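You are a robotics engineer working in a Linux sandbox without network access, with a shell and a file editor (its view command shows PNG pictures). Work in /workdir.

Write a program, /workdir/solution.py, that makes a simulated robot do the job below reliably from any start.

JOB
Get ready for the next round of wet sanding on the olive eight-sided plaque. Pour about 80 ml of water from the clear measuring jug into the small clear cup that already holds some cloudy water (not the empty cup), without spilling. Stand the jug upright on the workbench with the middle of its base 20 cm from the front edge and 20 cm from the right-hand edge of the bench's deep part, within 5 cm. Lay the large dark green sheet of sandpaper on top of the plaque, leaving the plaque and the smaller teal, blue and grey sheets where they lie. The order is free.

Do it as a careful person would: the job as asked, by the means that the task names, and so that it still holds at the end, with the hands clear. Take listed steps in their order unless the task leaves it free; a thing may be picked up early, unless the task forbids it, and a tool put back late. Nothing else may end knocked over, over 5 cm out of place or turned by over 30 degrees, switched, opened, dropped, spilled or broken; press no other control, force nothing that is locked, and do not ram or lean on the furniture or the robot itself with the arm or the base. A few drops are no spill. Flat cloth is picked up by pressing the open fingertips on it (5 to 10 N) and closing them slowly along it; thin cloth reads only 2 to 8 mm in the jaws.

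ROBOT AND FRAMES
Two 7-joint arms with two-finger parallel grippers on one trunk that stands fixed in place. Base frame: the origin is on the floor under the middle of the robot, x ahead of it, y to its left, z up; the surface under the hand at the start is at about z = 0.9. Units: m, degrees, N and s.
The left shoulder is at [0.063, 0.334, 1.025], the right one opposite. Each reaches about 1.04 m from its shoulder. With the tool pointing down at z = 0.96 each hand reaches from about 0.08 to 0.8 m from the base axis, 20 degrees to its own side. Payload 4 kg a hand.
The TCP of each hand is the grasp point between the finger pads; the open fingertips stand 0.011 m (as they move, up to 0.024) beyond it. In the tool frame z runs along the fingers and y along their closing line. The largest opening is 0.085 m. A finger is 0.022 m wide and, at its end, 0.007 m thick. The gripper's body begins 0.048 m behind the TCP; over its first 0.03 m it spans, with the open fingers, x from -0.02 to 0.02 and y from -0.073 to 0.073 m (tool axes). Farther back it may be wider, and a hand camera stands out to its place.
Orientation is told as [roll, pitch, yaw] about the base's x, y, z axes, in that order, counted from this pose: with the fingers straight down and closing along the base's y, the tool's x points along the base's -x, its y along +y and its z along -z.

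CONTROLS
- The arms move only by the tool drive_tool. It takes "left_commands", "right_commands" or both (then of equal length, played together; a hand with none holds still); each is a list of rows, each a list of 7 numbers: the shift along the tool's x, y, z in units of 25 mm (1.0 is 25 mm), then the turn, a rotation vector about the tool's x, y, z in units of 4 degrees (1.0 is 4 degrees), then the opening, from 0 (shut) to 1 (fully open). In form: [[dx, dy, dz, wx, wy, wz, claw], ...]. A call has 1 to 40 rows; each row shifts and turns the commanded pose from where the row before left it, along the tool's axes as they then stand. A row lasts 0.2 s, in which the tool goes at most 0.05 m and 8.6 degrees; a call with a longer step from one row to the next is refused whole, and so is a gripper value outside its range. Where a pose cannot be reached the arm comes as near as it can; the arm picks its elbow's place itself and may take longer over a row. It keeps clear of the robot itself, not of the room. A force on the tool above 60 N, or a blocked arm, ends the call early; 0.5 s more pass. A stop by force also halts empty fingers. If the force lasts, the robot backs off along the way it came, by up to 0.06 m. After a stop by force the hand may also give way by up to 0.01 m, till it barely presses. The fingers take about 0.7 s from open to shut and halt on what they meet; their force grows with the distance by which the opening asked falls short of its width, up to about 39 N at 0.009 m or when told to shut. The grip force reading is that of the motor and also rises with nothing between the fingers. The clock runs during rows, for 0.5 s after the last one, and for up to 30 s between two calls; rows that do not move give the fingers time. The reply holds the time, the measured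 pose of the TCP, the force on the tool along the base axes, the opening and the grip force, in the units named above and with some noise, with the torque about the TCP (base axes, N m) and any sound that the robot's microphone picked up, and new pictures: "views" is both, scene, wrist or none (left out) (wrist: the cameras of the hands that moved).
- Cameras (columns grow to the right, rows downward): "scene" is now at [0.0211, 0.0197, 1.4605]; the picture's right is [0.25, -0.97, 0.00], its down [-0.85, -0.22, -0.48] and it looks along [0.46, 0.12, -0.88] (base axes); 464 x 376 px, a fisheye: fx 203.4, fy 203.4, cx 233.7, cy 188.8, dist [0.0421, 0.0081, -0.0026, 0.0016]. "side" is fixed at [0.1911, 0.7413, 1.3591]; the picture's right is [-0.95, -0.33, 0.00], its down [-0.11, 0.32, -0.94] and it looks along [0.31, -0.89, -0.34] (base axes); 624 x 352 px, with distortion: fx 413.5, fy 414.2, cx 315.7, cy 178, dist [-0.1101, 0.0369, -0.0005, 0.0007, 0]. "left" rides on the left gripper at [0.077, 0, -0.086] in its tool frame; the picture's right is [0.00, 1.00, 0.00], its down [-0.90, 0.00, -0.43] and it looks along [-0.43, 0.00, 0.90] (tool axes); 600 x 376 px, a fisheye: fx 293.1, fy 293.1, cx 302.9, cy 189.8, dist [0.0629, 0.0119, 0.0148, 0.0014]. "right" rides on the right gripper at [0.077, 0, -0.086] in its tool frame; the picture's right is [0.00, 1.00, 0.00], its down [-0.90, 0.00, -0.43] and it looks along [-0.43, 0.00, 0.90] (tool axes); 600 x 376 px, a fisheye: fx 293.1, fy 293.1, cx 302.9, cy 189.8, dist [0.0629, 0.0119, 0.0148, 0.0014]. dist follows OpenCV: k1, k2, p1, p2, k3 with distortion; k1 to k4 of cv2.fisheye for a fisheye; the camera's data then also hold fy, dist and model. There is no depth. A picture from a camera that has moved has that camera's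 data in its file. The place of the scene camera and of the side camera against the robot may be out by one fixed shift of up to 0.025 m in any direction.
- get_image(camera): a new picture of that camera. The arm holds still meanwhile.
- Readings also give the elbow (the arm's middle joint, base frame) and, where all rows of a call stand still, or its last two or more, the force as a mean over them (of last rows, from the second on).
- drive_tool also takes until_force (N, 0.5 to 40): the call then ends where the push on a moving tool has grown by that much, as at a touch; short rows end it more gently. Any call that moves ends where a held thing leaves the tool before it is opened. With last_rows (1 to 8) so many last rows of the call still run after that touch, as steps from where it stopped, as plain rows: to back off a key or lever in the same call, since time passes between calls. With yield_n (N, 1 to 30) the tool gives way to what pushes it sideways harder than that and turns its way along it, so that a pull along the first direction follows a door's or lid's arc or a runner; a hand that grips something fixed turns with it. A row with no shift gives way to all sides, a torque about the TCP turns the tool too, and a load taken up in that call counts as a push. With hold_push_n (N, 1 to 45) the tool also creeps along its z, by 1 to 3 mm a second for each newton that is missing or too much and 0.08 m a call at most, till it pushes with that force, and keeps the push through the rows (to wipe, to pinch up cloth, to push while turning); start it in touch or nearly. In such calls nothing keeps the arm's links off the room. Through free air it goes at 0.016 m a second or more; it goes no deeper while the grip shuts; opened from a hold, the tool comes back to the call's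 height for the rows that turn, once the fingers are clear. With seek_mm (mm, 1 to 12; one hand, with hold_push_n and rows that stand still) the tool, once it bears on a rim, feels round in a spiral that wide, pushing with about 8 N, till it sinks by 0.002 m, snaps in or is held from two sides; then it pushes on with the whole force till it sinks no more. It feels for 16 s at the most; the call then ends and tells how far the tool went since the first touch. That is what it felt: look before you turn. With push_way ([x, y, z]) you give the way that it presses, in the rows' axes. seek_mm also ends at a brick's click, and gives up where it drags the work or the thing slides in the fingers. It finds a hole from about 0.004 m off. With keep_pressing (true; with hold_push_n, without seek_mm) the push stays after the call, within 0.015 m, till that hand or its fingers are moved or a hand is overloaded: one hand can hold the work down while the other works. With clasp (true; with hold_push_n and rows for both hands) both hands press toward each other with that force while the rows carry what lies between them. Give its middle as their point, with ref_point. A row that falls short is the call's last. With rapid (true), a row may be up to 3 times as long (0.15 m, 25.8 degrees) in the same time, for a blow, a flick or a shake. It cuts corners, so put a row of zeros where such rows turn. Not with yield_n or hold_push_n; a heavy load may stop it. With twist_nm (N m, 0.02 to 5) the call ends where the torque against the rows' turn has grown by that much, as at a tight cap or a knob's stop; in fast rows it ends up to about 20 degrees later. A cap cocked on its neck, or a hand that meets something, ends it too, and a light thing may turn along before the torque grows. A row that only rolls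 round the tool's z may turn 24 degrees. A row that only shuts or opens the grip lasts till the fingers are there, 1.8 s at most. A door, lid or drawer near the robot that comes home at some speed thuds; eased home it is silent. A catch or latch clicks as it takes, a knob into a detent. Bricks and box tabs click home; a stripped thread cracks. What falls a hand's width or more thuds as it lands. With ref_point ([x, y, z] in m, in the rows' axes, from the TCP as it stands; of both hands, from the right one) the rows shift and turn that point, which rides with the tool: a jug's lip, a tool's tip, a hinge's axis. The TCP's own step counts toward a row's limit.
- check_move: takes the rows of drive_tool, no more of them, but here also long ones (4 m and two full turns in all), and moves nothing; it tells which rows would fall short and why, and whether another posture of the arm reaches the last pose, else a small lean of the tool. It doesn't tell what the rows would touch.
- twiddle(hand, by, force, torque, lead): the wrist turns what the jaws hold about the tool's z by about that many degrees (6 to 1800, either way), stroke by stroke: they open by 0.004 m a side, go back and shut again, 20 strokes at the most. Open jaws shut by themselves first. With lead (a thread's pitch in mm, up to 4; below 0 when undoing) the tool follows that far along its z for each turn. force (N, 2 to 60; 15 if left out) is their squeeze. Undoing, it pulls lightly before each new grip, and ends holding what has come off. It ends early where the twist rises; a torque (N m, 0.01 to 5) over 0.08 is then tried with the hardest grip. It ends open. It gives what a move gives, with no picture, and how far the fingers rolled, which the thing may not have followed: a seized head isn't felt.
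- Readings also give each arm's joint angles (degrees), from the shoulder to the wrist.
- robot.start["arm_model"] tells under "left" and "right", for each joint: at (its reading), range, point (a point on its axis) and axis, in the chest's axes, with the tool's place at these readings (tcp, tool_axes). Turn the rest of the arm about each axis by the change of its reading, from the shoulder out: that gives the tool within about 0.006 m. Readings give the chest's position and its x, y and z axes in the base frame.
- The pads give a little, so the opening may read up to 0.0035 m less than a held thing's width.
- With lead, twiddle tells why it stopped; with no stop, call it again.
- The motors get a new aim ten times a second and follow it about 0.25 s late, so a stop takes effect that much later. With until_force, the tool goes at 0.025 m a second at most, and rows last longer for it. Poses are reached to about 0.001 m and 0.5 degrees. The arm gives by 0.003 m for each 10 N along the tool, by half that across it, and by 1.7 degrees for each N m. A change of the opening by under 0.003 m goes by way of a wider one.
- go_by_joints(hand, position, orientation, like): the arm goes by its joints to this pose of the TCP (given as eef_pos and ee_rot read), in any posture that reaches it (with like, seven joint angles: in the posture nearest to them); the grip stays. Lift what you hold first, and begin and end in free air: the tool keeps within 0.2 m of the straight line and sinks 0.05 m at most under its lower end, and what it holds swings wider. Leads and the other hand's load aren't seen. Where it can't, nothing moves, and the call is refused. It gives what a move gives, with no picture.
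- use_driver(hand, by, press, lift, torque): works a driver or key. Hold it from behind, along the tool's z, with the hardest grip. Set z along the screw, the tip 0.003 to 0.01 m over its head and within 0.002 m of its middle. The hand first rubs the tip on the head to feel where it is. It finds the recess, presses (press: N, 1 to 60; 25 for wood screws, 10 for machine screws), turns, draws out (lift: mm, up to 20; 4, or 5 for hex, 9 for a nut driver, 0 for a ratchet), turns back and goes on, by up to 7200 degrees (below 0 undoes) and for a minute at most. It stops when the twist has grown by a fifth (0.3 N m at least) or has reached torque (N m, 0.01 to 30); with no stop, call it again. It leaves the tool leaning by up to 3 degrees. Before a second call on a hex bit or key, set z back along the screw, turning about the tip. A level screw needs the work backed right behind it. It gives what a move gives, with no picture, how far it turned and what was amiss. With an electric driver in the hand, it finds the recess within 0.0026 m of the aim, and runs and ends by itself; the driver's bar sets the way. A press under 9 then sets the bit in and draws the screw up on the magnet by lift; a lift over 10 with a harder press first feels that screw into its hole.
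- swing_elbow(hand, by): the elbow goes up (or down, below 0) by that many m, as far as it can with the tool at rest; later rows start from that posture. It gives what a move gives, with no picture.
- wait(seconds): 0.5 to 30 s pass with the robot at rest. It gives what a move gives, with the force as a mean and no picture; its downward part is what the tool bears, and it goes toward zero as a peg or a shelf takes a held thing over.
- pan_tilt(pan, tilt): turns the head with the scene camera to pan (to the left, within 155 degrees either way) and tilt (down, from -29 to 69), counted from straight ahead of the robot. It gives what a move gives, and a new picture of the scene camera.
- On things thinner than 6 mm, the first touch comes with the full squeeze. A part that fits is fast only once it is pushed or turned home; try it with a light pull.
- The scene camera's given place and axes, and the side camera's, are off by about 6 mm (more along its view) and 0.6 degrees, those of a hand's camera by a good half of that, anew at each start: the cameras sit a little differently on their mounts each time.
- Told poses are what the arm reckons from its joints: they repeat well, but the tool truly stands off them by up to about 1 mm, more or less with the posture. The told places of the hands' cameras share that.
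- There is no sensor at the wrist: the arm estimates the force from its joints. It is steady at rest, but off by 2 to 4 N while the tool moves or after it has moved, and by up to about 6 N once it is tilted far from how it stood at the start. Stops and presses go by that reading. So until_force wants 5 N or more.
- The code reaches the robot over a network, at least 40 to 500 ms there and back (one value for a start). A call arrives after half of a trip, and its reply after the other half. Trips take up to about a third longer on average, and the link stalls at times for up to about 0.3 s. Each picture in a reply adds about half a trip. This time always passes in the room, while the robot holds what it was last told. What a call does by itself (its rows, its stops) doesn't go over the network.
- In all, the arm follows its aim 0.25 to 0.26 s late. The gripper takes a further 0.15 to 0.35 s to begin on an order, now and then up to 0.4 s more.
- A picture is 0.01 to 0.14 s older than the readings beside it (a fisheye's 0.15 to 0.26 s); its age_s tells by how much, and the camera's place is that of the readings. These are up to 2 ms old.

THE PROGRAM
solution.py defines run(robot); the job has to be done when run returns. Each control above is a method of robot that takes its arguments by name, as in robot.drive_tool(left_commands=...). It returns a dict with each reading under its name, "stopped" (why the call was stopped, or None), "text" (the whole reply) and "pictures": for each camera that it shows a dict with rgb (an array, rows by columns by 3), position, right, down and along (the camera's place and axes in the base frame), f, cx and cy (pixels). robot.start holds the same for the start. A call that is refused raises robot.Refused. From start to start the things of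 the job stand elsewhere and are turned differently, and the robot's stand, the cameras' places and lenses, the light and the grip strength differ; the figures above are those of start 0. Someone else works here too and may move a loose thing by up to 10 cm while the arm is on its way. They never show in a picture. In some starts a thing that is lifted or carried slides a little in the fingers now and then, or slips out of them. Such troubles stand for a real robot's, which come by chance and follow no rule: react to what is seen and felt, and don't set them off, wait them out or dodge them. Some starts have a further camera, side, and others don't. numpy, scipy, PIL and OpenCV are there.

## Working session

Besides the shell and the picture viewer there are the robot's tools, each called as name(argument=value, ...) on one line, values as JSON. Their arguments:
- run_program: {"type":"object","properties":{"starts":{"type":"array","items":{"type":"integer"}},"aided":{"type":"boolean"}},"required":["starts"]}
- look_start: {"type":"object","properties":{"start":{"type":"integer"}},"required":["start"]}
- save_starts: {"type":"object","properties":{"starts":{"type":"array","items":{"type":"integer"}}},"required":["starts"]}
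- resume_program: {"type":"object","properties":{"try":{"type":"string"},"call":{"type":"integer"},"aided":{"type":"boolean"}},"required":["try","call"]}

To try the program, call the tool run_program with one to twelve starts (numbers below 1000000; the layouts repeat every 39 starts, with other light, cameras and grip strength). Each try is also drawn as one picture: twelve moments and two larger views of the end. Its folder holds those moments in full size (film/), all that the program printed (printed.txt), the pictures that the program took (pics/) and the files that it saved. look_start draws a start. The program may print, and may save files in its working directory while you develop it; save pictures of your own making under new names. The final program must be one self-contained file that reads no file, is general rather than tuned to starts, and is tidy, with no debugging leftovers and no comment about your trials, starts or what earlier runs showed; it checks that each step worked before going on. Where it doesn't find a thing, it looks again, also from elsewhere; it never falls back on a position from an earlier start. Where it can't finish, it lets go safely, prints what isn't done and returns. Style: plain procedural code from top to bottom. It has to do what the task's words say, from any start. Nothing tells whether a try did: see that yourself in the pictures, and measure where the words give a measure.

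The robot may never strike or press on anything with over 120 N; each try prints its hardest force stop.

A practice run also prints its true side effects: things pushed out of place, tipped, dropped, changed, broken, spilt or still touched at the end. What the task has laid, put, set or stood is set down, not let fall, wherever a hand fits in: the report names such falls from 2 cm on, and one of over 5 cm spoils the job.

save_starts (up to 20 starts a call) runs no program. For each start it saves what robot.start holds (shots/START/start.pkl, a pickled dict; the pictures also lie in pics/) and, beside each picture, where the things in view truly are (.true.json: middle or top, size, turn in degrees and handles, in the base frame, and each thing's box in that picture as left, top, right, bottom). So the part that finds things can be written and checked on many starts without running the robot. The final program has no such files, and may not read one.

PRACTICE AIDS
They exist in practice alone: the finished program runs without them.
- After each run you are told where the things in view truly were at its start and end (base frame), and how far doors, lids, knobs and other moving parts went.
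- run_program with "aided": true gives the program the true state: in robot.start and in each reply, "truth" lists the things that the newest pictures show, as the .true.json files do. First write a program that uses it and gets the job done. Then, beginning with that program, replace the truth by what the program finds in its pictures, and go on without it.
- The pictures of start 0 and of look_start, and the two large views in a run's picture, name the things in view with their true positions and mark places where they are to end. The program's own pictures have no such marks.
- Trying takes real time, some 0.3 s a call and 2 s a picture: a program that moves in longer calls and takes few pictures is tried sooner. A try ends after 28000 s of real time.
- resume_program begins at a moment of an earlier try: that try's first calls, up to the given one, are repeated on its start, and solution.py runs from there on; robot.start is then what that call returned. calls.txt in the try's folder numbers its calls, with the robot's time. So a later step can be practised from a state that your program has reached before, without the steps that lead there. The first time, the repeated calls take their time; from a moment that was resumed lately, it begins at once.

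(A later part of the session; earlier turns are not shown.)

```bash
cd /workdir && sed -n 330,640p solution.py
```

```text
    marks, looks = cv2.SIFT_create(nfeatures=2500).detectAndCompute(grain, cv2.erode(np.uint8(seen & wood), np.ones((13, 13))))
    if len(marks) < 20:
        return
    spots = grid[0, 0] + 0.001 * np.array([(mark.pt[1], mark.pt[0], 0) for mark in marks])
    for other, other_spots, other_looks in grain_seen:
        pairs = np.array([(m.queryIdx, m.trainIdx) for m in cv2.BFMatcher(crossCheck=True).match(looks, other_looks)])
        pairs = pairs[np.linalg.norm(spots[pairs[:, 0]] - other_spots[pairs[:, 1]], axis=1) < 0.03]
        here, there = spots[pairs[:, 0]], other_spots[pairs[:, 1]]
        agreeing = (cdist(here - there, here - there) < 0.0015 + 0.02 * cdist(here, here)).sum(axis=1) > max(8, len(here) / 5)
        if agreeing.sum() > 8:
            grain_pairs.append((picture, pixels_of(picture, here[agreeing]), other, pixels_of(other, there[agreeing])))
    grain_seen.append((picture, spots, looks))


def refine_mounts():
    """Learn how the cameras really sit on the hands: the bench's grain must lie alike in all their pictures."""
    def misfit(errors):
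        trial = dict(zip(HANDS, errors.reshape(2, 6)))
        misfits = [errors / np.tile([0.004, 0.004, 0.004, 0.006, 0.006, 0.006], 2)]
        for a, in_a, b, in_b in grain_pairs:
            gaps = 1000 * (points_at(remounted(a, trial), in_a, 0) - points_at(remounted(b, trial), in_b, 0))
            misfits.append(np.arcsinh(gaps[:, :2]).ravel() * np.sqrt(12 / (len(gaps) + 30)))
        return np.concatenate(misfits)

    errors = least_squares(misfit, np.concatenate([mounts[hand] for hand in HANDS]), x_scale=0.003).x
    mounts.update(zip(HANDS, errors.reshape(2, 6)))


def look(robot, hand, learn=False):
    note(robot.wait(seconds=0.5))
    picture = developed(robot.get_image(camera=hand)["pictures"][hand], hand)
    if learn and len(grain_seen) < 14:
        match_grain(picture)
        refine_mounts()
    return remounted(picture, mounts)


# ---------------------------------------------------------------- finding things in pictures

def ring_scores(picture, centre, reach, cell, radius, height):
    """For each point of a grid, how well the picture's edges follow a level circle round it."""
    pad = round(radius / cell) + 3
    tones, seen = tones_at(picture, plan_grid(centre, (round(reach / cell) + pad) * cell, cell, height))
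    tones = cv2.GaussianBlur(tones, (0, 0), max(0.0008 / cell, 0.7)) * np.float32([1, 2.5, 2])
    along_x, along_y = np.gradient(tones, 1000 * cell, axis=(0, 1))
    slopes = along_x + 1j * along_y
    edges = seen * (slopes**2).sum(axis=2) / ((abs(slopes)**2).sum(axis=2) + 0.02**2)
    offsets = plan_grid([0, 0], pad * cell, cell) @ [1, 1j, 0]
    ring = np.exp(-0.5 * ((abs(offsets) - radius) / (0.8 * cell))**2)
    kernel = ring / ring.sum() * np.exp(2j * np.angle(offsets))
    scores = sum(cv2.filter2D(np.float32(part(edges)), -1, part(kernel)) for part in (np.real, np.imag))
    return scores[pad:-pad, pad:-pad]


def find_rings(pictures, rings, centre, reach):
    """The foot of the upright axis near a point round which the pictures show these circles best, and how well."""
    for cell in (0.002, 0.0007):
        scores = sum(weight * ring_scores(picture, centre, reach, cell, radius, height)
                     for picture in pictures for radius, height, weight in rings)
        centre = plan_grid(centre, reach, cell)[np.unravel_index(scores.argmax(), scores.shape)]
        reach = 3 * cell
    return centre, scores.max() / len(pictures)


def find_surface(picture, centre, reach, heights, radii):
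    """The middle of the round water surface that has one of these heights and radii, and how well it is seen."""
    scores = np.array([ring_scores(picture, centre, reach, 0.0007, r, h) for h, r in zip(heights, radii)])
    points = np.array([plan_grid(centre, reach, 0.0007, height) for height in heights])
    weights = np.maximum(scores - scores.max() + 0.08, 0)
    return np.average(points.reshape(-1, 3), axis=0, weights=weights.ravel()), scores.max()


def find_handle(pictures, jug):
    """The azimuth of the jug's handle and its lead over other azimuths.

    Handle and spout both pale what lies under them, on opposite sides; the handle reaches farther out.
    """
    azimuths = np.arange(360)
    outward, sideways = (np.array([level(a + quarter) for a in azimuths]) for quarter in (0, 90))
    out, across = np.linspace(0.058, 0.079, 8)[:, None, None, None], np.linspace(-0.018, 0.018, 19)[:, None]
    points = jug + 0.108 * UP + out * outward[:, None] + across * sideways[:, None]
    scores = np.zeros(360)
    for picture in pictures:
        tones, seen = tones_at(picture, points.reshape(-1, len(across), 3))
        colour = abs(tones[..., 1] - picture["wood"][1] + 0.17)
        flanks = [np.where(seen[:, side].all(axis=1), colour[:, side].mean(axis=1), 0.17) for side in (slice(3), slice(-3, None))]
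        paler = np.clip(np.minimum(*flanks) - colour[:, 5:-5].mean(axis=1), -0.005, 0.06) * seen[:, 5:-5].all(axis=1)
        inner, outer = paler.reshape(2, 4, 360).mean(axis=1)
        scores += 2 * np.minimum(outer, 2 * inner + 0.01) + inner + np.roll(inner, 180)
    near = abs(wrap(azimuths - scores.argmax())) < 14
    weights = near * np.maximum(scores - 0.5 * scores.max(), 0)
    return azimuth_of(weights @ outward), scores.max() - max(scores[~near].max(), 0)


def find_jug(pictures, near, reach):
    rings = [(np.polyval(JUG_INSIDE, water["jug"]), water["jug"], 0.7), (JUG_RIM, JUG_HEIGHT, 0.15), (JUG_FOOT, 0.006, 0.15)]
    jug, score = find_rings(pictures, rings, near, reach)
    return jug, 0.0, score


def find_cup(pictures, near, reach):
    rings = [(np.polyval(CUP_INSIDE, water["cup"]), water["cup"], 0.6),
             (CUP_RIM - 0.002, CUP_HEIGHT, 0.2), (CUP_RIM + 0.002, CUP_HEIGHT, 0.2)]
    cup, score = find_rings(pictures, rings, near, reach)
    return cup, 0.0, score


def likeness(pictures, colour, points):
    """From -1 to 1, how far the points look like bare "wood", "green" or "olive"; 0 where no picture shows them."""
    total, count = 0, 0
    for picture in pictures:
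        tones, seen = tones_at(picture, points)
        _, red, blue = np.moveaxis(tones - picture["wood"], -1, 0)
        green = np.minimum((-red - 0.14) / 0.05, (-0.36 * red - blue) / 0.03)
        olive = np.maximum(np.minimum((-blue - 0.2) / 0.08, (0.22 - red) / 0.05), np.minimum(green, 0))
        like = {"wood": (red + 0.09) / 0.04, "green": green, "olive": olive}[colour]
        total, count = total + seen * np.clip(like, -1, 1), count + seen
    return np.float32(total / np.maximum(count, 1))


def find_shape(pictures, colour, inside, outside, height, centre, reach, turns):
    """Where, turned how and how well an outline is filled with a colour which the outline round it lacks."""
    for cell in (0.004, 0.001):
        pad = round(np.linalg.norm(outside, axis=1).max() / cell) + 1
        grid = plan_grid(centre, (round(reach / cell) + pad) * cell, cell, height)
        like, fits = likeness(pictures, colour, grid), []
        for angle in turns:
            marks = np.zeros((2 * pad + 1, 2 * pad + 1))
            for mark, outline in ((-1, outside), (1, inside)):
                corners = outline @ turn(UP, angle)[:2, :2].T / cell + pad
                cv2.fillPoly(marks, [np.int32(np.round(corners[:, ::-1]))], mark)
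            scores = cv2.filter2D(like, -1, marks / abs(marks).sum())[pad:-pad, pad:-pad]
            fits.append((grid[pad:, pad:][np.unravel_index(scores.argmax(), scores.shape)], angle, scores.max()))
        centre, angle, score = max(fits, key=lambda fit: fit[2])
        reach, turns = 3 * cell, angle + np.arange(-8, 9, 2)
    return centre - height * UP, angle, score


def find_sheet(pictures, near, reach):
    height = 0.003 + PLAQUE_HEIGHT * ("plaque" in place and apart(near, place["plaque"]) < 0.07)
    return find_shape(pictures, "green", SHEET_OUTLINE, 1.3 * SHEET_OUTLINE, height, near, reach, range(0, 180, 10))


def find_plaque(pictures, near, reach):
    """The plaque, of which the sheet and the hand may hide more than half."""
    plaque, angle, score = find_shape(pictures, "olive", PLAQUE_OUTLINE, 1.06 * PLAQUE_OUTLINE, PLAQUE_HEIGHT,
                                      near, reach, range(0, 180, 10))
    return plaque, angle, score + 0.4


def find_corner(pictures, near, reach):
    """The front right corner of the bench's deep part."""
    inside = np.array([(0, 0), (0.2, 0), (0.2, 0.03), (0.03, 0.03), (0.03, 0.2), (0, 0.2)])
    outside = np.array([(0, 0), (0.2, 0), (0.2, -0.03), (-0.03, -0.03), (-0.03, 0.2), (0, 0.2)])
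    corner, angle, score = find_shape(pictures, "wood", inside, outside, 0.0, near, reach, range(-20, 21, 10))
    return corner, angle, score - 0.08


FINDERS = {"jug": find_jug, "cup": find_cup, "plaque": find_plaque, "sheet": find_sheet}


# ---------------------------------------------------------------- looking for things

def survey(robot, names, turned=0):
    """Look over the whole bench with both hands' cameras and list the likeliest places of the things."""
    views = {"right": [(0.39, -0.1, 0.36, 88, -20), (0.42, -0.03, 0.29, 68, 35), (0.72, -0.15, 0.32, 65, -5)],
             "left": [(0.45, 0.24, 0.38, 88, 15), (0.45, 0.2, 0.29, 68, -45), (0.75, 0.16, 0.32, 65, 5)]}
    pictures = []
    for hand in views:
        park(robot, OTHER[hand])
        for x, y, height, dip, side in views[hand]:
            travel(robot, hand, viewing(hand, np.array([x, y, BENCH_Z]), height, dip, side + turned))
            pictures.append(look(robot, hand, learn=True))
    pictures = [remounted(picture, mounts) for picture in pictures]
    tiles = plan_grid(SEARCH_MIDDLE, SEARCH_REACH * 2 / 3, SEARCH_REACH * 2 / 3).reshape(-1, 3)
    for name in names:
        finds = sorted((FINDERS[name](pictures, tile, SEARCH_REACH / 3) for tile in tiles), key=lambda find: -find[2])
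        place[name], heading[name] = finds[0][:2]
        candidates[name] = [find[0] for find in finds if apart(find[0], place[name]) > 0.1][:2]
    return pictures


def find_spot(robot):
    """Survey the bench and give the place where the jug is to stand."""
    for turned in (0, 20, -20):
        corner, angle, score = find_corner(survey(robot, FINDERS, turned), SEARCH_MIDDLE, SEARCH_REACH)
        if score > SURE:
            return corner + SPOT_FROM_EDGES * (level(angle) + level(angle + 90))
    raise RuntimeError("the corner of the bench was not found")


def sighted(name, pictures):
    """Whether the pictures show a thing near its last place; if so, its place is brought up to date."""
    found, angle, score = FINDERS[name](pictures, place[name], 0.14)
    if name == "jug":
        angle, lead = find_handle(pictures, found)
        score *= lead > 0.022
    if score > SURE:
        place[name], heading[name], candidates[name] = found, angle, []
    return score > SURE


def locate(robot, name):
    """Find a thing from close above: where it last was, from other sides, at other places, and by a new survey."""
    dip = 90 if name == "jug" else 72
    for count in range(8):
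        guess, pictures = place[name], []
        hand = "left" if holding("right") or (guess[1] > 0.11 and not holding("left")) else "right"
        park(robot, OTHER[hand])
        for lower, turned in ((0, 0), (15, 35), (15, -35)):
            travel(robot, hand, viewing(hand, guess, 0.315, dip - lower, turned))
            if claw[hand] < 1:
                set_claw(robot, hand, 1.0)
            pictures.append(look(robot, hand, learn=True))
            if sighted(name, pictures) or (len(pictures) > 1 and sighted(name, pictures[-1:])):
                if apart(place[name], guess) < 0.04:
                    return place[name], heading[name], pictures
                break
        else:
            if candidates[name]:
                place[name] = candidates[name].pop(0)
            else:
                survey(robot, [name], 20 - 5 * count)
    raise RuntimeError(f"the {name} was not found")


def jug_is_at(robot, hand, foot, within):
    """Whether the hand's camera sees the jug's water where it is with the jug's foot at this point."""
    middle = foot + water["jug"] * UP
    heights = middle[2] - BENCH_Z + np.arange(-0.012, 0.0065, 0.001)
    radii = np.full_like(heights, np.polyval(JUG_INSIDE, water["jug"]))
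    surface, score = find_surface(look(robot, hand), middle, 0.02, heights, radii)
    return score > 0.3 and np.linalg.norm(surface - middle) < within


# ---------------------------------------------------------------- standing the jug on its spot

def plan_rim_grip(jug, handle, spot):
    """The best hand, grip and turn for taking the jug by its rim to the spot, ready to be taken by the handle."""
    plans = []
    for hand, side, across in product(HANDS, (-120, -105, -90, -75, -60, -45, 45, 60, 75, 90, 105, 120), (-90, 90)):
        outward = level(handle + side)
        point = jug + (JUG_RIM - 0.0015) * outward + (JUG_HEIGHT - 0.007) * UP
        taper = turn(np.cross(UP, outward), 4.5)
        grips = [(point, taper @ pointing(handle + side + across, pitch)) for pitch in range(90, 54, -5)]
        grip = next((g for g in grips if reachable(hand, g) and reachable(hand, shifted(g, 0.08 * UP))), None)
        if grip is None or abs(twist(hand, grip)) > 130:
            continue
        for angle in wrap(HANDLE_AT_SPOT - handle) + np.arange(-360, 361, 20):
            end = spot + turn(UP, angle) @ (point - jug), turn(UP, angle) @ grip[1]
            sweep = azimuth_of(end[0] - SHOULDER[hand]) - azimuth_of(point - SHOULDER[hand])
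            end_twist = twist(hand, grip) + angle - sweep
            if abs(end_twist) < 135 and reachable(hand, end) and reachable(hand, shifted(end, 0.08 * UP)):
                cost = (5 * abs(wrap(handle + angle - HANDLE_AT_SPOT)) + 2 * np.degrees(np.arccos(-grip[1][2, 2]))
                        + 0.3 * max(abs(twist(hand, grip)), abs(end_twist)) + 0.3 * abs(abs(side) - 85))
                plans.append((cost, hand, grip, angle))
    if not plans:
        raise RuntimeError("no hand reaches the jug's rim")
    return min(plans, key=lambda plan: plan[0])[1:]


def carry_by_rim(robot, hand, grip, jug, spot, angle):
    """Carry the jug low over the bench and round the cup, and set it down at the spot or where the move stopped."""
    shares = np.linspace(0, 1, 13)
    berth = min(0.15, apart(jug, place["cup"]), apart(spot, place["cup"]))
    feet = [jug + (spot - jug) * min(1.0, 1.5 * share) for share in shares]
    feet = [foot + max(berth - apart(foot, place["cup"]), 0) * level(azimuth_of(foot - place["cup"])) for foot in feet]
    lift = (0.017 + PLAQUE_HEIGHT * any(apart(foot, place["plaque"]) < 0.16 for foot in feet)) * UP
    way = [(foot + lift + turn(UP, angle * share) @ (grip[0] - jug), turn(UP, angle * share) @ grip[1])
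           for foot, share in zip(feet, shares)]
    if move(robot, hand, way[:1], step=0.006) and jug_is_at(robot, hand, jug + lift, 0.014):
        move(robot, hand, way[1:], step=0.015, swing=5)
    here = pose_of(hand)
    move(robot, hand, [shifted(here, (grip[0][2] - 0.001 - here[0][2]) * UP)], step=0.004, until_force=9)
    place["jug"] = on_bench(here[0] + here[1] @ grip[1].T @ (jug - grip[0]))


def stand_jug(robot, spot, handle_slack):
    """See to it that the jug stands on the spot, with its handle within some degrees of HANDLE_AT_SPOT."""
    for _ in range(8):
        jug, handle, _ = locate(robot, "jug")
        if apart(jug, spot) < 0.02 and abs(wrap(handle - HANDLE_AT_SPOT)) <= handle_slack:
            return jug, handle
        hand, grip, angle = plan_rim_grip(jug, handle, spot)
        park(robot, OTHER[hand])
        set_claw(robot, hand, 0.5)
        if not (travel(robot, hand, shifted(grip, 0.06 * UP)) and jug_is_at(robot, hand, jug, 0.008)):
            continue
        if move(robot, hand, [grip], until_force=10) and jug_is_at(robot, hand, jug, 0.01):
            if 0.002 < set_claw(robot, hand, 0.0) < 0.01:
                carry_by_rim(robot, hand, grip, jug, spot, angle)
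            ease_claw(robot, hand, 0.35)
        move(robot, hand, [shifted(pose_of(hand), 0.07 * UP)], step=0.02)
    raise RuntimeError("the jug could not be brought to its spot")


# ---------------------------------------------------------------- pouring

def take_handle(robot, spot):
    """Grip the handle from the side, with one finger inside it, so that the jug cannot swing in the fingers."""
    for _ in range(4):
        jug, handle = stand_jug(robot, spot, 10)
        grip = drawn_back((jug + JUG_HANDLE * level(handle) + 0.08 * UP, pointing(handle + 90, 10)), 0.009)
        park(robot, "left")
        set_claw(robot, "right", 0.34)
        ready = drawn_back(grip, 0.065)
        above = ready[0] + 0.11 * UP, pointing(handle + 90, 38)
        if not (travel(robot, "right", above, bend=-1) and jug_is_at(robot, "right", jug, 0.015)):
            continue
        if not (move(robot, "right", [ready], step=0.025, swing=5) and jug_is_at(robot, "right", jug, 0.007)):
            continue
```

```bash
cd /workdir && sed -n 640,940p solution.py
```

```text
            continue
        if move(robot, "right", [grip], step=0.01) and jug_is_at(robot, "right", jug, 0.01):
            if 0.005 < set_claw(robot, "right", 0.0) < 0.015:
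                return grip
        leave_handle(robot)
    raise RuntimeError("the jug's handle could not be gripped")


def leave_handle(robot):
    ease_claw(robot, "right", 0.34)
    move(robot, "right", [drawn_back(pose_of("right"), 0.065)], step=0.015)


def pouring_pose(grip, cup, tilt, sag):
    """The pose of the hand that holds the jug at a tilt, its lip over the cup and its wall clear of the cup's rim."""
    spout = azimuth_of(cup - SHOULDER["right"]) + np.interp(apart(cup, SHOULDER["right"]), [0.58, 0.85], [115, 90])
    height = CUP_HEIGHT + min(0.009 + 0.038 / np.tan(np.radians(max(tilt, 1))), 0.025 + JUG_HEIGHT)
    lip = place["jug"] - JUG_LIP * level(heading["jug"]) + JUG_HEIGHT * UP
    turned = turn(level(spout + 90), tilt) @ turn(UP, spout - heading["jug"] - 180)
    return (cup + height * UP + 0.002 * level(spout) + turned @ (grip[0] - lip),
            turn(level(spout + 90), -sag) @ turned @ grip[1])


def red_marks(picture):
    red = picture["tones"][..., 1]
    return np.clip(cv2.GaussianBlur(red, (0, 0), 1) - cv2.GaussianBlur(red, (0, 0), 4), 0, 0.06)


def note_scale(robot):
    """The red scale on the gripped jug's far wall, and its place in the right camera's picture, while the jug stands."""
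    picture = look(robot, "right")
    u, v = np.int32(pixels_of(picture, place["jug"] + 0.048 * level(heading["jug"] + 80) + 0.1 * UP))
    return red_marks(picture)[v - 25:v + 25, u - 40:u + 40], np.array([u - 40, v - 25])


def jug_sag(robot, scale):
    """By how many degrees the held jug hangs over toward its spout, or None if it has slid too far to pour from."""
    _, score, _, corner = cv2.minMaxLoc(cv2.matchTemplate(red_marks(look(robot, "right")), scale[0], cv2.TM_CCOEFF_NORMED))
    aside, down = corner - scale[1]
    return SAG_PER_PIXEL * down if score > 0.4 and abs(aside) < 14 and -3 < down < 22 else None


def volume_in_cup(robot, cup):
    """The water in the cup (ml) as the left camera sees it, or None if the cup is not seen at this place."""
    heights = np.arange(0.02, 0.065, 0.001)
    for _ in range(3):
        note(robot.wait(seconds=1.0))
        picture = look(robot, "left")
        rim, rim_score = find_rings([picture], [(CUP_RIM + side, CUP_HEIGHT, 0.5) for side in (-0.002, 0.002)], cup, 0.008)
        surface, score = find_surface(picture, rim, 0.0014, heights, np.polyval(CUP_INSIDE, heights))
        if score > SURE and rim_score > 0.3 and apart(rim, cup) < 0.008:
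            return 1e6 * np.pi * (np.polyval(CUP_INSIDE, surface[2] - BENCH_Z)**3 - CUP_INSIDE[1]**3) / (3 * CUP_INSIDE[0])
    return None


def note_volume(volume):
    """Note how much the cup holds now, and bring the water levels of cup and jug up to date."""
    gain = 1e-6 * (volume - cup_volumes[-1]) if cup_volumes else 0.0
    cup_volumes.append(volume)
    for name, (taper, radius), change in (("cup", CUP_INSIDE, gain), ("jug", JUG_INSIDE, -gain)):
        water[name] = (np.cbrt((radius + taper * water[name])**3 + 3 * taper * change / np.pi) - radius) / taper


def poured():
    return cup_volumes[-1] - cup_volumes[0] if cup_volumes else 0.0


def pour_rounds(robot, grip, scale, cup):
    """Pour in brisk rounds, each sized by what the last one gave. Tells whether the cup was seen to have its amount."""
    bias = 0.0
    for count in range(7):
        volume = volume_in_cup(robot, cup)
        if volume is None:
            return False
        if count > 0:
            bias += (cup_volumes[-1] - volume) / ML_PER_POUR_DEGREE
        note_volume(volume)
        missing = AMOUNT - poured()
        if missing < AMOUNT_SLACK:
            return True
        sag = jug_sag(robot, scale)
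        if sag is None:
            return False
        wanted = missing if missing < 45 else 0.65 * missing
        brim = BRIM_TILT + poured() / ML_PER_DEGREE + bias
        tilts = [brim - 2] + 8 * [brim + wanted / ML_PER_POUR_DEGREE] + [brim - 2, READY_TILT]
        note_volume(volume + wanted)
        if not move(robot, "right", [pouring_pose(grip, cup, tilt, sag) for tilt in tilts], swing=4.1):
            return False
    return False


def pour(robot, spot):
    """Pour the amount into the cup under the left hand's camera. The jug goes back to the spot whatever happens."""
    for _ in range(6):
        cup = locate(robot, "cup")[0]
        grip = take_handle(robot, spot)
        scale = note_scale(robot)
        way = [shifted(grip, 0.02 * UP)]
        try:
            sag = jug_sag(robot, scale) if move(robot, "right", way, step=0.006) else None
            if sag is None:
                continue
            way += [shifted(grip, 0.1 * UP), pouring_pose(grip, cup, 0, sag)]
            if not move(robot, "right", way[1:], step=0.015, swing=3):
                continue
            travel(robot, "left", viewing("left", cup + 0.05 * UP, 0.172, 38, -5))
            sag = jug_sag(robot, scale)
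            if sag is None or not sighted("cup", [look(robot, "left")]) or apart(place["cup"], cup) > 0.02:
                continue
            way += [pouring_pose(grip, place["cup"], tilt, sag) for tilt in (15, 22, 30, READY_TILT)]
            if move(robot, "right", way[3:], step=0.012, swing=2.5) and pour_rounds(robot, grip, scale, place["cup"]):
                return
        finally:
            put_back(robot, grip, way)
    raise RuntimeError(f"about {poured():.0f} ml have gone in")


def put_back(robot, grip, way):
    """Take the jug back along the way it came, stand it down and leave its handle."""
    nearest = int(np.argmin([np.linalg.norm(pose[0] - pose_of("right")[0]) for pose in way]))
    if not at("right", way[nearest], 0.004):
        move(robot, "right", [way[nearest]], step=0.015, swing=4)
    park(robot, "left")
    if readings["right_width"] > 0.003:
        move(robot, "right", way[nearest::-1], step=0.015, swing=3)
    if at("right", way[0]):
        move(robot, "right", [shifted(grip, -0.001 * UP)], step=0.004, until_force=9)
    leave_handle(robot)


# ---------------------------------------------------------------- the sheet

def clearance(pose, spot):
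    """The least gap between the hand at a pose and the jug, the cup or the wall behind the bench."""
    balls = pose[0] + HAND_BALLS[:, :3] @ pose[1].T
    gaps = [spot[0] - SPOT_FROM_EDGES + BENCH_DEPTH - balls[:, 0]]
    for foot, radius, height in ((place["jug"], JUG_LIP, JUG_HEIGHT), (place["cup"], CUP_RIM, CUP_HEIGHT),
                                 (place["jug"] + 0.072 * level(heading["jug"]), 0.018, JUG_HEIGHT)):
        beside = np.maximum(np.linalg.norm((balls - foot)[:, :2], axis=1) - radius, 0)
        gaps.append(np.hypot(beside, np.maximum(balls[:, 2] - BENCH_Z - height, 0)))
    return (np.array(gaps) - HAND_BALLS[:, 3]).min()


def over_plaque(points):
    along, across, _ = np.moveaxis(abs((points - place["plaque"]) @ turn(UP, heading["plaque"])), -1, 0)
    return across < np.interp(along, *PLAQUE_OUTLINE[1::-1].T, right=0)


def plaque_is_in_place(robot, hand):
    """Whether all that the hand's camera sees past the held sheet agrees with the plaque's last place."""
    grid = plan_grid(place["plaque"], 0.16, 0.003, PLAQUE_HEIGHT)
    olive = likeness([look(robot, hand)], "olive", grid)
    return olive[over_plaque(grid)].sum() > 0.68 * olive[olive > 0].sum()


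def clutter(pictures, points):
    """The share of the points that are not bare bench."""
    return (1 - likeness(pictures, "wood", points).mean()) / 2


def plan_pinches(hand, pictures, spot):
    """The ways to pinch the sheet at the middle of an edge, one finger on it and one on bare bench beside it.

    A pinch leaves a crease, so an edge that has one already is preferred.
    """
    plans = []
    for edge, side in product(range(4), (-1, 1)):
        inward, half = heading["sheet"] + 90 * edge, SHEET_HALVES[edge % 2]
        middle = place["sheet"] - half * level(inward)
        tip = middle + (PINCH_FLAP - FULL_OPENING * PINCH_OPENING / 2) * level(inward)
        beside = middle - 0.015 * level(inward) + np.linspace(-0.05, 0.05, 11)[None, :, None] * level(inward + 90)
        uneven = over_plaque(middle - 0.015 * level(inward)) != over_plaque(middle + PINCH_FLAP * level(inward))
        fresh = abs(wrap(inward - heading.get("crease", inward))) > 45
        for pitch in range(90, 59, -3):
            grip = drawn_back((tip, pointing(inward - 90 * side, pitch)), FINGERTIP)
            if reachable(hand, grip) and reachable(hand, shifted(grip, 0.05 * UP)) and clearance(grip, spot) > 0.015:
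                under_camera = plan_grid(grip[0] + grip[1] @ CAMERA_AT, 0.045, 0.005)
                cost = (200 * clutter(pictures, beside) + 600 * clutter(pictures, under_camera) + 80 * uneven
                        + 70 * fresh + 20 * (edge % 2) + 2 * (90 - pitch) + 0.1 * abs(twist(hand, grip)))
                plans.append((cost, grip, inward, side, half))
                break
    return plans


def plan_lay(hand, target, lengthwise, side, half, spot):
    """The best way to lay the pinched sheet square on a place: cost, pose at the touch, pose before it, its direction, lean."""
    plans = []
    for inward, lean in product(lengthwise + np.arange(0, 360, 10), range(0, 46, 5)):
        axes = turn(level(inward - 90), lean) @ pointing(inward - 90 * side, 90)
        pose = drawn_back((target - (half - PINCH_FLAP + 0.008) * level(inward), axes), FINGERTIP)
        before = shifted(pose, (0.09 - 0.001 * lean) * UP + 0.0003 * (40 - lean) * level(inward))
        if reachable(hand, pose) and reachable(hand, before) and clearance(pose, spot) > 0.012:
            cost = (abs(lean - SHEET_LEAN) + abs(wrap(4 * (inward - lengthwise))) / 2 + 0.05 * abs(twist(hand, pose))
                    + 1000 * max(0.04 - clearance(pose, spot), 0))
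            plans.append((cost, pose, before, inward, lean))
    return min(plans, key=lambda plan: plan[0], default=None)


def touch_down(robot, hand, pose):
    """Lower the hand till the fingertips bear on something near the pose. Tells whether they do."""
    return not move(robot, hand, [shifted(pose, -0.008 * UP)], step=0.002, until_force=6)


def pinch_sheet(robot, hand, grip, inward):
    """Hold the sheet down with one finger, scoop its edge up against it with the other, and lift it."""
    sheet = place["sheet"]
    set_claw(robot, hand, PINCH_OPENING)
    if not travel(robot, hand, shifted(grip, 0.04 * UP)):
        return False
    found, angle, _ = find_sheet([look(robot, hand)], sheet, 0.12)
    if apart(found, sheet) > 0.012 or abs(wrap(4 * (angle - heading["sheet"]))) > 48:
        return False
    move(robot, hand, [shifted(grip, (0.012 + PLAQUE_HEIGHT * (apart(sheet, place["plaque"]) < 0.17)) * UP)], step=0.012)
    touch_down(robot, hand, grip)
    ease_claw(robot, hand, 0.0, level(inward), hold_push_n=7, push_way=(grip[1].T @ -UP).tolist())
    move(robot, hand, [shifted(pose_of(hand), 0.04 * UP + 0.008 * level(inward))], step=0.008)
    heading["crease"] = inward
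    return holding(hand)


def set_sheet_down(robot, hand, pose, inward, lean):
    """Bring the fingers down till they touch, and draw the outer one out from under the sheet."""
    move(robot, hand, [shifted(pose, 0.014 * UP)], step=0.01)
    if not touch_down(robot, hand, pose):
        touch_down(robot, hand, shifted(pose, -PLAQUE_HEIGHT * UP))
    move(robot, hand, [shifted(pose_of(hand), 0.002 * UP)])
    ease_claw(robot, hand, 0.4, np.sin(np.radians(lean)) * UP - level(inward))
    move(robot, hand, [shifted(pose_of(hand), 0.045 * UP)], step=0.008)
    heading["crease"] = inward


def carry_sheet(robot, hand, side, half, spot):
    """Lay the pinched sheet on the plaque or else on free bench, where both hands reach it."""
    for _ in range(3):
        plan = plan_lay(hand, place["plaque"] + PLAQUE_HEIGHT * UP, heading["plaque"], side, half, spot)
        if not (plan and travel(robot, hand, plan[2]) and holding(hand)):
            break
        plaque = place["plaque"]
        if plaque_is_in_place(robot, hand) or apart(plaque, locate(robot, "plaque")[0]) < 0.01:
            if travel(robot, hand, plan[2]):
                return set_sheet_down(robot, hand, plan[1], *plan[3:])
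    rest = max((spot + [-0.03, y, 0] for y in (0.2, 0.1, 0.0, -0.08)),
               key=lambda point: min(0.19, *(apart(point, place[name]) for name in ("jug", "cup", "plaque"))))
    plan = plan_lay(hand, rest, azimuth_of(rest - SHOULDER[hand]), side, half, spot)
    if holding(hand) and plan and travel(robot, hand, plan[2]):
        set_sheet_down(robot, hand, plan[1], *plan[3:])
    let_go(robot, hand)


def lay_sheet(robot, spot):
    """Bring the sheet onto the plaque, by way of the bench's middle where no one hand reaches both."""
    locate(robot, "plaque")
    for _ in range(9):
        sheet, _, pictures = locate(robot, "sheet")
        if apart(sheet, place["plaque"]) < 0.1 and apart(sheet, locate(robot, "plaque")[0]) < 0.03:
            return
        plans = []
        for hand in HANDS:
            for cost, grip, inward, side, half in plan_pinches(hand, pictures, spot):
                lay = plan_lay(hand, place["plaque"] + PLAQUE_HEIGHT * UP, heading["plaque"], side, half, spot)
                plans.append((cost + (lay[0] if lay else 100), hand, grip, inward, side, half))
        if not plans:
            raise RuntimeError("no hand reaches the sheet")
        _, hand, grip, inward, side, half = min(plans, key=lambda plan: plan[0])
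        park(robot, OTHER[hand])
        if pinch_sheet(robot, hand, grip, inward):
            carry_sheet(robot, hand, side, half, spot)
            place["sheet"] = on_bench(pose_of(hand)[0] - side * 0.055 * pose_of(hand)[1][:, 1])
            candidates["sheet"] = [sheet]
    raise RuntimeError("the sheet could not be brought onto the plaque")


# ---------------------------------------------------------------- the job

def attempt(robot, what, step, *arguments):
    """Do one part of the job. If it fails, say so and empty the hands."""
    try:
        return step(robot, *arguments)
    except (RuntimeError, robot.Refused) as error:
        print(f"Not done: {what} ({error}).")
        for hand in HANDS:
            let_go(robot, hand)
        return None


def run(robot):
    note(robot.start)
    spot = attempt(robot, "the whole job", find_spot)
    if spot is not None:
        attempt(robot, "pouring the water", pour, spot)
        attempt(robot, "standing the jug on its spot", stand_jug, spot, 180)
        attempt(robot, "laying the sheet on the plaque", lay_sheet, spot)
        attempt(robot, "leaving the jug on its spot", stand_jug, spot, 180)
    for hand in HANDS:
        attempt(robot, f"taking the {hand} hand clear", park, hand)
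```

```bash
cd /workdir && awk 'length>120 {print FILENAME": "FNR": "length}' dev/p*.py; cat dev/build.sh dev/shim.py dev/n.sh dev/off.py; cat dev/inject.py
```

```text
dev/p1_motion.py: 69: 123
dev/p2_camera.py: 76: 127
dev/p2_camera.py: 84: 126
dev/p3_find.py: 51: 130
dev/p3_find.py: 61: 125
dev/p4_job.py: 181: 121
dev/p4_job.py: 189: 123
dev/p4_job.py: 200: 123
dev/p4_job.py: 203: 123
dev/p4_job.py: 338: 128
dev/p4_job.py: 365: 121
cd /workdir; cat dev/p0_head.py dev/p1_motion.py dev/p2_camera.py dev/p3_find.py dev/p4_job.py $1 > solution.py; python3 -c "import solution"; python3 -m pyflakes solution.py 2>/dev/null; wc -l solution.py


# ---- dev shim
import pickle as _pk, time as _tm, inspect as _in
_LOG=[]; _T={}; _OUT=[]; _LEARN=[0]
def _say(*a): _OUT.append(f"{len(_LOG)-1} {readings.get('time_s')} "+' '.join(str(x) for x in a))
def _mm(v): return ','.join('%.0f'%(1000*x) for x in v)
def _rec(name,kw,r,tag=''):
    for t in r.get('truth',[]):
        n=t['name']; _T['jug' if 'jug' in n else 'cup' if 'water cup' in n else 'sheet' if 'dark green' in n else 'plaque' if 'plaque' in n else n]=t
    _LOG.append((tag,{**{k:v for k,v in readings.items() if k not in('pictures','text','arm_model','truth')},**r,'call':name,'kw':kw,'pictures':r.get('pictures') or {},'learn':_LEARN[0]}))
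    if name=='go_by_joints' and abs(np.array(kw['like'])-r[kw['hand']+'_joint angles']).max()>20: _say('!GBJ',kw['hand'],np.round(kw['like']),np.round(r[kw['hand']+'_joint angles']))
    for l in r.get('text','').split('\n'):
        if name not in('get_image','check_move') and not l.startswith(('time','left_','right_','chest','head','stopped in')) and 'joints allow' not in l: _say('!TXT',tag,l[:150])
    if r.get('stopped') and ('as much as was asked' not in r['stopped'] or 'touch_down' not in tag): _say('!STOP',tag,r['stopped'][:90])
class _Spy:
    def __init__(s,robot): s.r=robot; s.start=robot.start; s.Refused=robot.Refused
    def __getattr__(s,name):
        def f(**kw):
            tag=':'.join([x.function for x in _in.stack(0)[1:9] if x.function not in('look','run','move','attempt') and x.function[0] not in '_<'][:2][::-1])
            try: r=getattr(s.r,name)(**kw)
            except s.Refused as e: _say('!REFUSED',tag,name,e); raise
            _rec(name,kw,r,tag); return r
        return f
def _wrap(name,after):
    f=globals()[name]
    def _w(*a,**k):
        r=f(*a,**k); after(r,*a,**k); return r
    globals()[name]=_w
def _true(n):
    if n not in _T: return ''
    t=_T[n]; c=np.array(t['centre'])-(0.014*level(t['yaw']) if n=='jug' else 0)
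    return 'err '+_mm((place[n]-c)[:2])+(' %.0fd'%wrap(heading[n]-t['yaw']) if n=='jug' else '')+(' open %s top %s'%(t['lies_open'],t['top_z']) if n=='sheet' else '')
_S={}
_wrap('find_rings',lambda r,*a:_S.update(s=r[1])); _wrap('find_shape',lambda r,*a:_S.update(s=r[2])); _wrap('find_surface',lambda r,*a:_S.update(w=r[1],p=r[0])); _wrap('find_handle',lambda r,*a:_S.update(l=r[1]))
_wrap('sighted',lambda r,n,p:_say('see' if r else '!unseen',n,_mm(place[n][:2]),'%.0fd s%.2f'%(heading[n],_S['s']),'l%.3f'%_S['l'] if n=='jug' else '',_true(n)))
_wrap('jug_is_at',lambda r,ro,h,f,w:_say('at' if r else '!notat',_mm(_S['p']-f-water['jug']*UP),'s%.2f'%_S['w']))
_wrap('jug_sag',lambda r,ro,sc:_say('sag' if r is not None else '!slid',r and round(r,1),'w%.1f'%(1000*readings['right_width']),'true %.1f'%(_T['jug']['tilt']-np.degrees(np.arcsin(pose_of('right')[1][2,1]))) if 'jug' in _T else ''))
_wrap('volume_in_cup',lambda r,*a:_say('vol',r and round(r,1),'s%.2f rim%.2f'%(_S['w'],_S['s'])))
_wrap('find_spot',lambda r,*a:_say('spot',_mm(r[:2]),'s%.2f'%_S['s'],'err '+_mm(r[:2]-_T['workbench']['top'][:2]+[0.16,0.4475]) if _T else ''))
_wrap('pinch_sheet',lambda r,ro,h,g,i:_say('pinch' if r else '!nopinch',h,'in %.0f z%.2f w%.1f'%(i,g[1][2,2],1000*readings[h+'_width'])))
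_wrap('set_sheet_down',lambda r,ro,h,p,i,l:_say('laid',h,'in %.0f lean %d'%(i,l)))
_wrap('carry_by_rim',lambda r,ro,h,g,j,s,a:_say('rim',h,'%.0f'%a,'F',readings[h+'_grip_force']))
_wrap('plaque_is_in_place',lambda r,*a:r or _say('!plaque moved'))
_look=look
def look(robot,hand,learn=False):
    _LEARN[0]=learn and len(grain_seen)<14
    return _look(robot,hand,learn)
_run=run
def run(robot):
    _rec('start',{},robot.start,'start')
    try: _run(_Spy(robot))
    finally:
        _pk.dump(_LOG,open('log.pkl','wb')); _say('pours',np.round(cup_volumes[::2],1),'= %.1f'%poured(),'cpu %.0f'%_tm.process_time()); open('notes.txt','w').write('\n'.join(_OUT)+'\n')
for d in /workdir/runs/$1*; do echo "== $(basename $d)"; grep -E "$2" $d/notes.txt | grep -vE 'put_back stopped|ease_claw stopped' | cut -d' ' -f1,3- | cut -c1-100; done
import sys,os,time; sys.path.insert(0,'/workdir/dev')
from common import log,tr,mont,truth
for f in ('p0_head','p1_motion','p2_camera','p3_find','p4_job'):
    if os.path.exists(f'/workdir/dev/{f}.py'): exec(compile(open(f'/workdir/dev/{f}.py').read(),f,'exec'))
np.set_printoptions(precision=4,suppress=True,linewidth=170)
import pickle
def pics(run,learn=('survey','top','s1','s2','sheet','plaque','stood','laid'),verbose=False):
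    """list of (index, tag, hand, picture, truth-so-far, record), with the final mount"""
    L=log(run); cache=f'/tmp/mount_{run}.pkl'
    for h in HANDS: mounts[h]=np.zeros(6); grain_seen.clear(); wood_tones.clear(); grain_pairs.clear()
    have=os.path.exists(cache) and not verbose
    if have: mounts.update(pickle.load(open(cache,'rb')))
    out=[]; T={}
    for i,(t,r) in enumerate(L):
        for x in r.get('truth',[]):
            n=x['name']; T['jug' if 'jug' in n else 'cup' if 'water cup' in n else 'bench' if 'workbench'==n else 'sheet' if 'dark green' in n else 'plaque' if 'plaque' in n else n]=x
        for h in HANDS:
            if i and h in r['pictures']:
                readings.update(r); p=developed(r['pictures'][h],h); tag=t.split(':')[-1]
                if not have and (tag in learn or r.get('learn')):
                    t0=time.time(); match_grain(p); refine_mounts()
                    if verbose: print(run,i,tag,h,sum(len(x[1]) for x in grain_pairs),(mounts[h][:3]*1000).round(1),np.degrees(mounts[h][3:]).round(2),round(time.time()-t0,1))
                out.append([i,tag,h,p,dict(T),r])
    pickle.dump(dict(mounts),open(cache,'wb'))
    for o in out: o[3]=remounted(o[3],mounts)
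    return out
def tjug(T): t=T['jug']; p=np.array(t['centre'])-0.014*level(t['yaw']); p[2]=0.9; return p,t['yaw']
def txy(T,k): p=np.array(T[k]['centre']); p[2]=0.9; return p
def show(t,w=None):
    w=np.median(t,axis=(0,1)) if w is None else w
    return np.uint8(np.clip(128+(t-w)*[100,500,400],0,255))
def save(im): cv2.imwrite('/tmp/a.png',im[...,::-1] if im.ndim==3 else im)
def tplace(T,k):
    if k=='jug': return tjug(T)
    if k=='corner': b=T['bench']['top']; return np.array([b[0]-0.36,b[1]-0.6475,0.9]),0
    if k=='sheet': c=np.array(T[k]['own_corners']); return txy(T,k),azimuth_of(c[0]-c[1]+c[3]-c[2])
    return txy(T,k),(T[k]['yaw']+90 if k=='plaque' else 0)
def check(ps,k,T,near=None,reach=0.15):
    c,y=tplace(T,k); t0=time.time(); x,a,s=FINDERS[k](ps,c if near is None else near,reach); m=2 if k in('sheet','plaque') else 1
    return f'{k} {(x-c)[0]*1000:.0f},{(x-c)[1]*1000:.0f} {wrap(m*(a-y))/m:.0f}d s{s:.2f}'


# ---- dev shim
import pickle as _pk, time as _tm, inspect as _in
_LOG=[]; _T={}; _OUT=[]; _LEARN=[0]
def _say(*a): _OUT.append(f"{len(_LOG)-1} {readings.get('time_s')} "+' '.join(str(x) for x in a))
def _mm(v): return ','.join('%.0f'%(1000*x) for x in v)
def _rec(name,kw,r,tag=''):
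    for t in r.get('truth',[]):
        n=t['name']; _T['jug' if 'jug' in n else 'cup' if 'water cup' in n else 'sheet' if 'dark green' in n else 'plaque' if 'plaque' in n else n]=t
    _LOG.append((tag,{**{k:v for k,v in readings.items() if k not in('pictures','text','arm_model','truth')},**r,'call':name,'kw':kw,'pictures':r.get('pictures') or {},'learn':_LEARN[0]}))
    if name=='go_by_joints' and abs(np.array(kw['like'])-r[kw['hand']+'_joint angles']).max()>20: _say('!GBJ',kw['hand'],np.round(kw['like']),np.round(r[kw['hand']+'_joint angles']))
    for l in r.get('text','').split('\n'):
        if name not in('get_image','check_move') and not l.startswith(('time','left_','right_','chest','head','stopped in')) and 'joints allow' not in l: _say('!TXT',tag,l[:150])
    if r.get('stopped') and ('as much as was asked' not in r['stopped'] or 'touch_down' not in tag): _say('!STOP',tag,r['stopped'][:90])
class _Spy:
    def __init__(s,robot): s.r=robot; s.start=robot.start; s.Refused=robot.Refused
    def __getattr__(s,name):
        def f(**kw):
            tag=':'.join([x.function for x in _in.stack(0)[1:9] if x.function not in('look','run','move','attempt') and x.function[0] not in '_<'][:2][::-1])
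            try: r=getattr(s.r,name)(**kw)
            except s.Refused as e: _say('!REFUSED',tag,name,e); raise
            _rec(name,kw,r,tag); return r
        return f
def _wrap(name,after):
    f=globals()[name]
    def _w(*a,**k):
        r=f(*a,**k); after(r,*a,**k); return r
    globals()[name]=_w
def _true(n):
    if n not in _T: return ''
    t=_T[n]; c=np.array(t['centre'])-(0.014*level(t['yaw']) if n=='jug' else 0)
    return 'err '+_mm((place[n]-c)[:2])+(' %.0fd'%wrap(heading[n]-t['yaw']) if n=='jug' else '')+(' open %s top %s'%(t['lies_open'],t['top_z']) if n=='sheet' else '')
_S={}
_wrap('find_rings',lambda r,*a:_S.update(s=r[1])); _wrap('find_shape',lambda r,*a:_S.update(s=r[2])); _wrap('find_surface',lambda r,*a:_S.update(w=r[1],p=r[0])); _wrap('find_handle',lambda r,*a:_S.update(l=r[1]))
_wrap('sighted',lambda r,n,p:_say('see' if r else '!unseen',n,_mm(place[n][:2]),'%.0fd s%.2f'%(heading[n],_S['s']),'l%.3f'%_S['l'] if n=='jug' else '',_true(n)))
_wrap('jug_is_at',lambda r,ro,h,f,w:_say('at' if r else '!notat',_mm(_S['p']-f-water['jug']*UP),'s%.2f'%_S['w']))
_wrap('jug_sag',lambda r,ro,sc:_say('sag' if r is not None else '!slid',r and round(r,1),'w%.1f'%(1000*readings['right_width']),'true %.1f'%(_T['jug']['tilt']-np.degrees(np.arcsin(pose_of('right')[1][2,1]))) if 'jug' in _T else ''))
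_wrap('volume_in_cup',lambda r,*a:_say('vol',r and round(r,1),'s%.2f rim%.2f'%(_S['w'],_S['s'])))
_wrap('find_spot',lambda r,*a:_say('spot',_mm(r[:2]),'s%.2f'%_S['s'],'err '+_mm(r[:2]-_T['workbench']['top'][:2]+[0.16,0.4475]) if _T else ''))
_wrap('pinch_sheet',lambda r,ro,h,g,i:_say('pinch' if r else '!nopinch',h,'in %.0f z%.2f w%.1f'%(i,g[1][2,2],1000*readings[h+'_width'])))
_wrap('set_sheet_down',lambda r,ro,h,p,i,l:_say('laid',h,'in %.0f lean %d'%(i,l)))
_wrap('carry_by_rim',lambda r,ro,h,g,j,s,a:_say('rim',h,'%.0f'%a,'F',readings[h+'_grip_force']))
_wrap('plaque_is_in_place',lambda r,*a:r or _say('!plaque moved'))
_look=look
def look(robot,hand,learn=False):
    _LEARN[0]=learn and len(grain_seen)<14
    return _look(robot,hand,learn)
_run=run
def run(robot):
    _rec('start',{},robot.start,'start')
    try: _run(_Spy(robot))
    finally:
        _pk.dump(_LOG,open('log.pkl','wb')); _say('pours',np.round(cup_volumes[::2],1),'= %.1f'%poured(),'cpu %.0f'%_tm.process_time()); open('notes.txt','w').write('\n'.join(_OUT)+'\n')

_N={}
_rng=None
_locate=locate
def locate(robot,name):
    global _rng
    if _rng is None: _rng=np.random.default_rng(int(1e4*robot.start['left_eef_pos'][0]))
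    r=_locate(robot,name); _N[name]=_N.get(name,0)+1
    if _N[name]==1:
        d={'jug':0.06,'cup':0.07,'sheet':0.06,'plaque':0.055}[name]*level(_rng.uniform(0,360))
        place[name]=place[name]+d; _say('!INJECT',name,_mm(d[:2]))
    return (place[name],)+r[1:]
_stand=stand_jug
def stand_jug(robot,spot,slack):
    r=_stand(robot,spot,slack); _N['stand']=_N.get('stand',0)+1
    if _N['stand']==1:
        d=0.05*level(_rng.uniform(0,360)); place['jug']=place['jug']+d; _say('!INJECT stand',_mm(d[:2]))
    return place['jug'],r[1]
_carry=carry_sheet
def carry_sheet(robot,hand,*a):
    _N['carry']=_N.get('carry',0)+1
    if _N['carry']==1:
        move(robot,hand,[shifted(pose_of(hand),_rng.uniform(0.0,0.15)*UP+_rng.uniform(0,0.08)*level(120))])
        set_claw(robot,hand,0.3); set_claw(robot,hand,0.0); _say('!INJECT drop')
    return _carry(robot,hand,*a)
```

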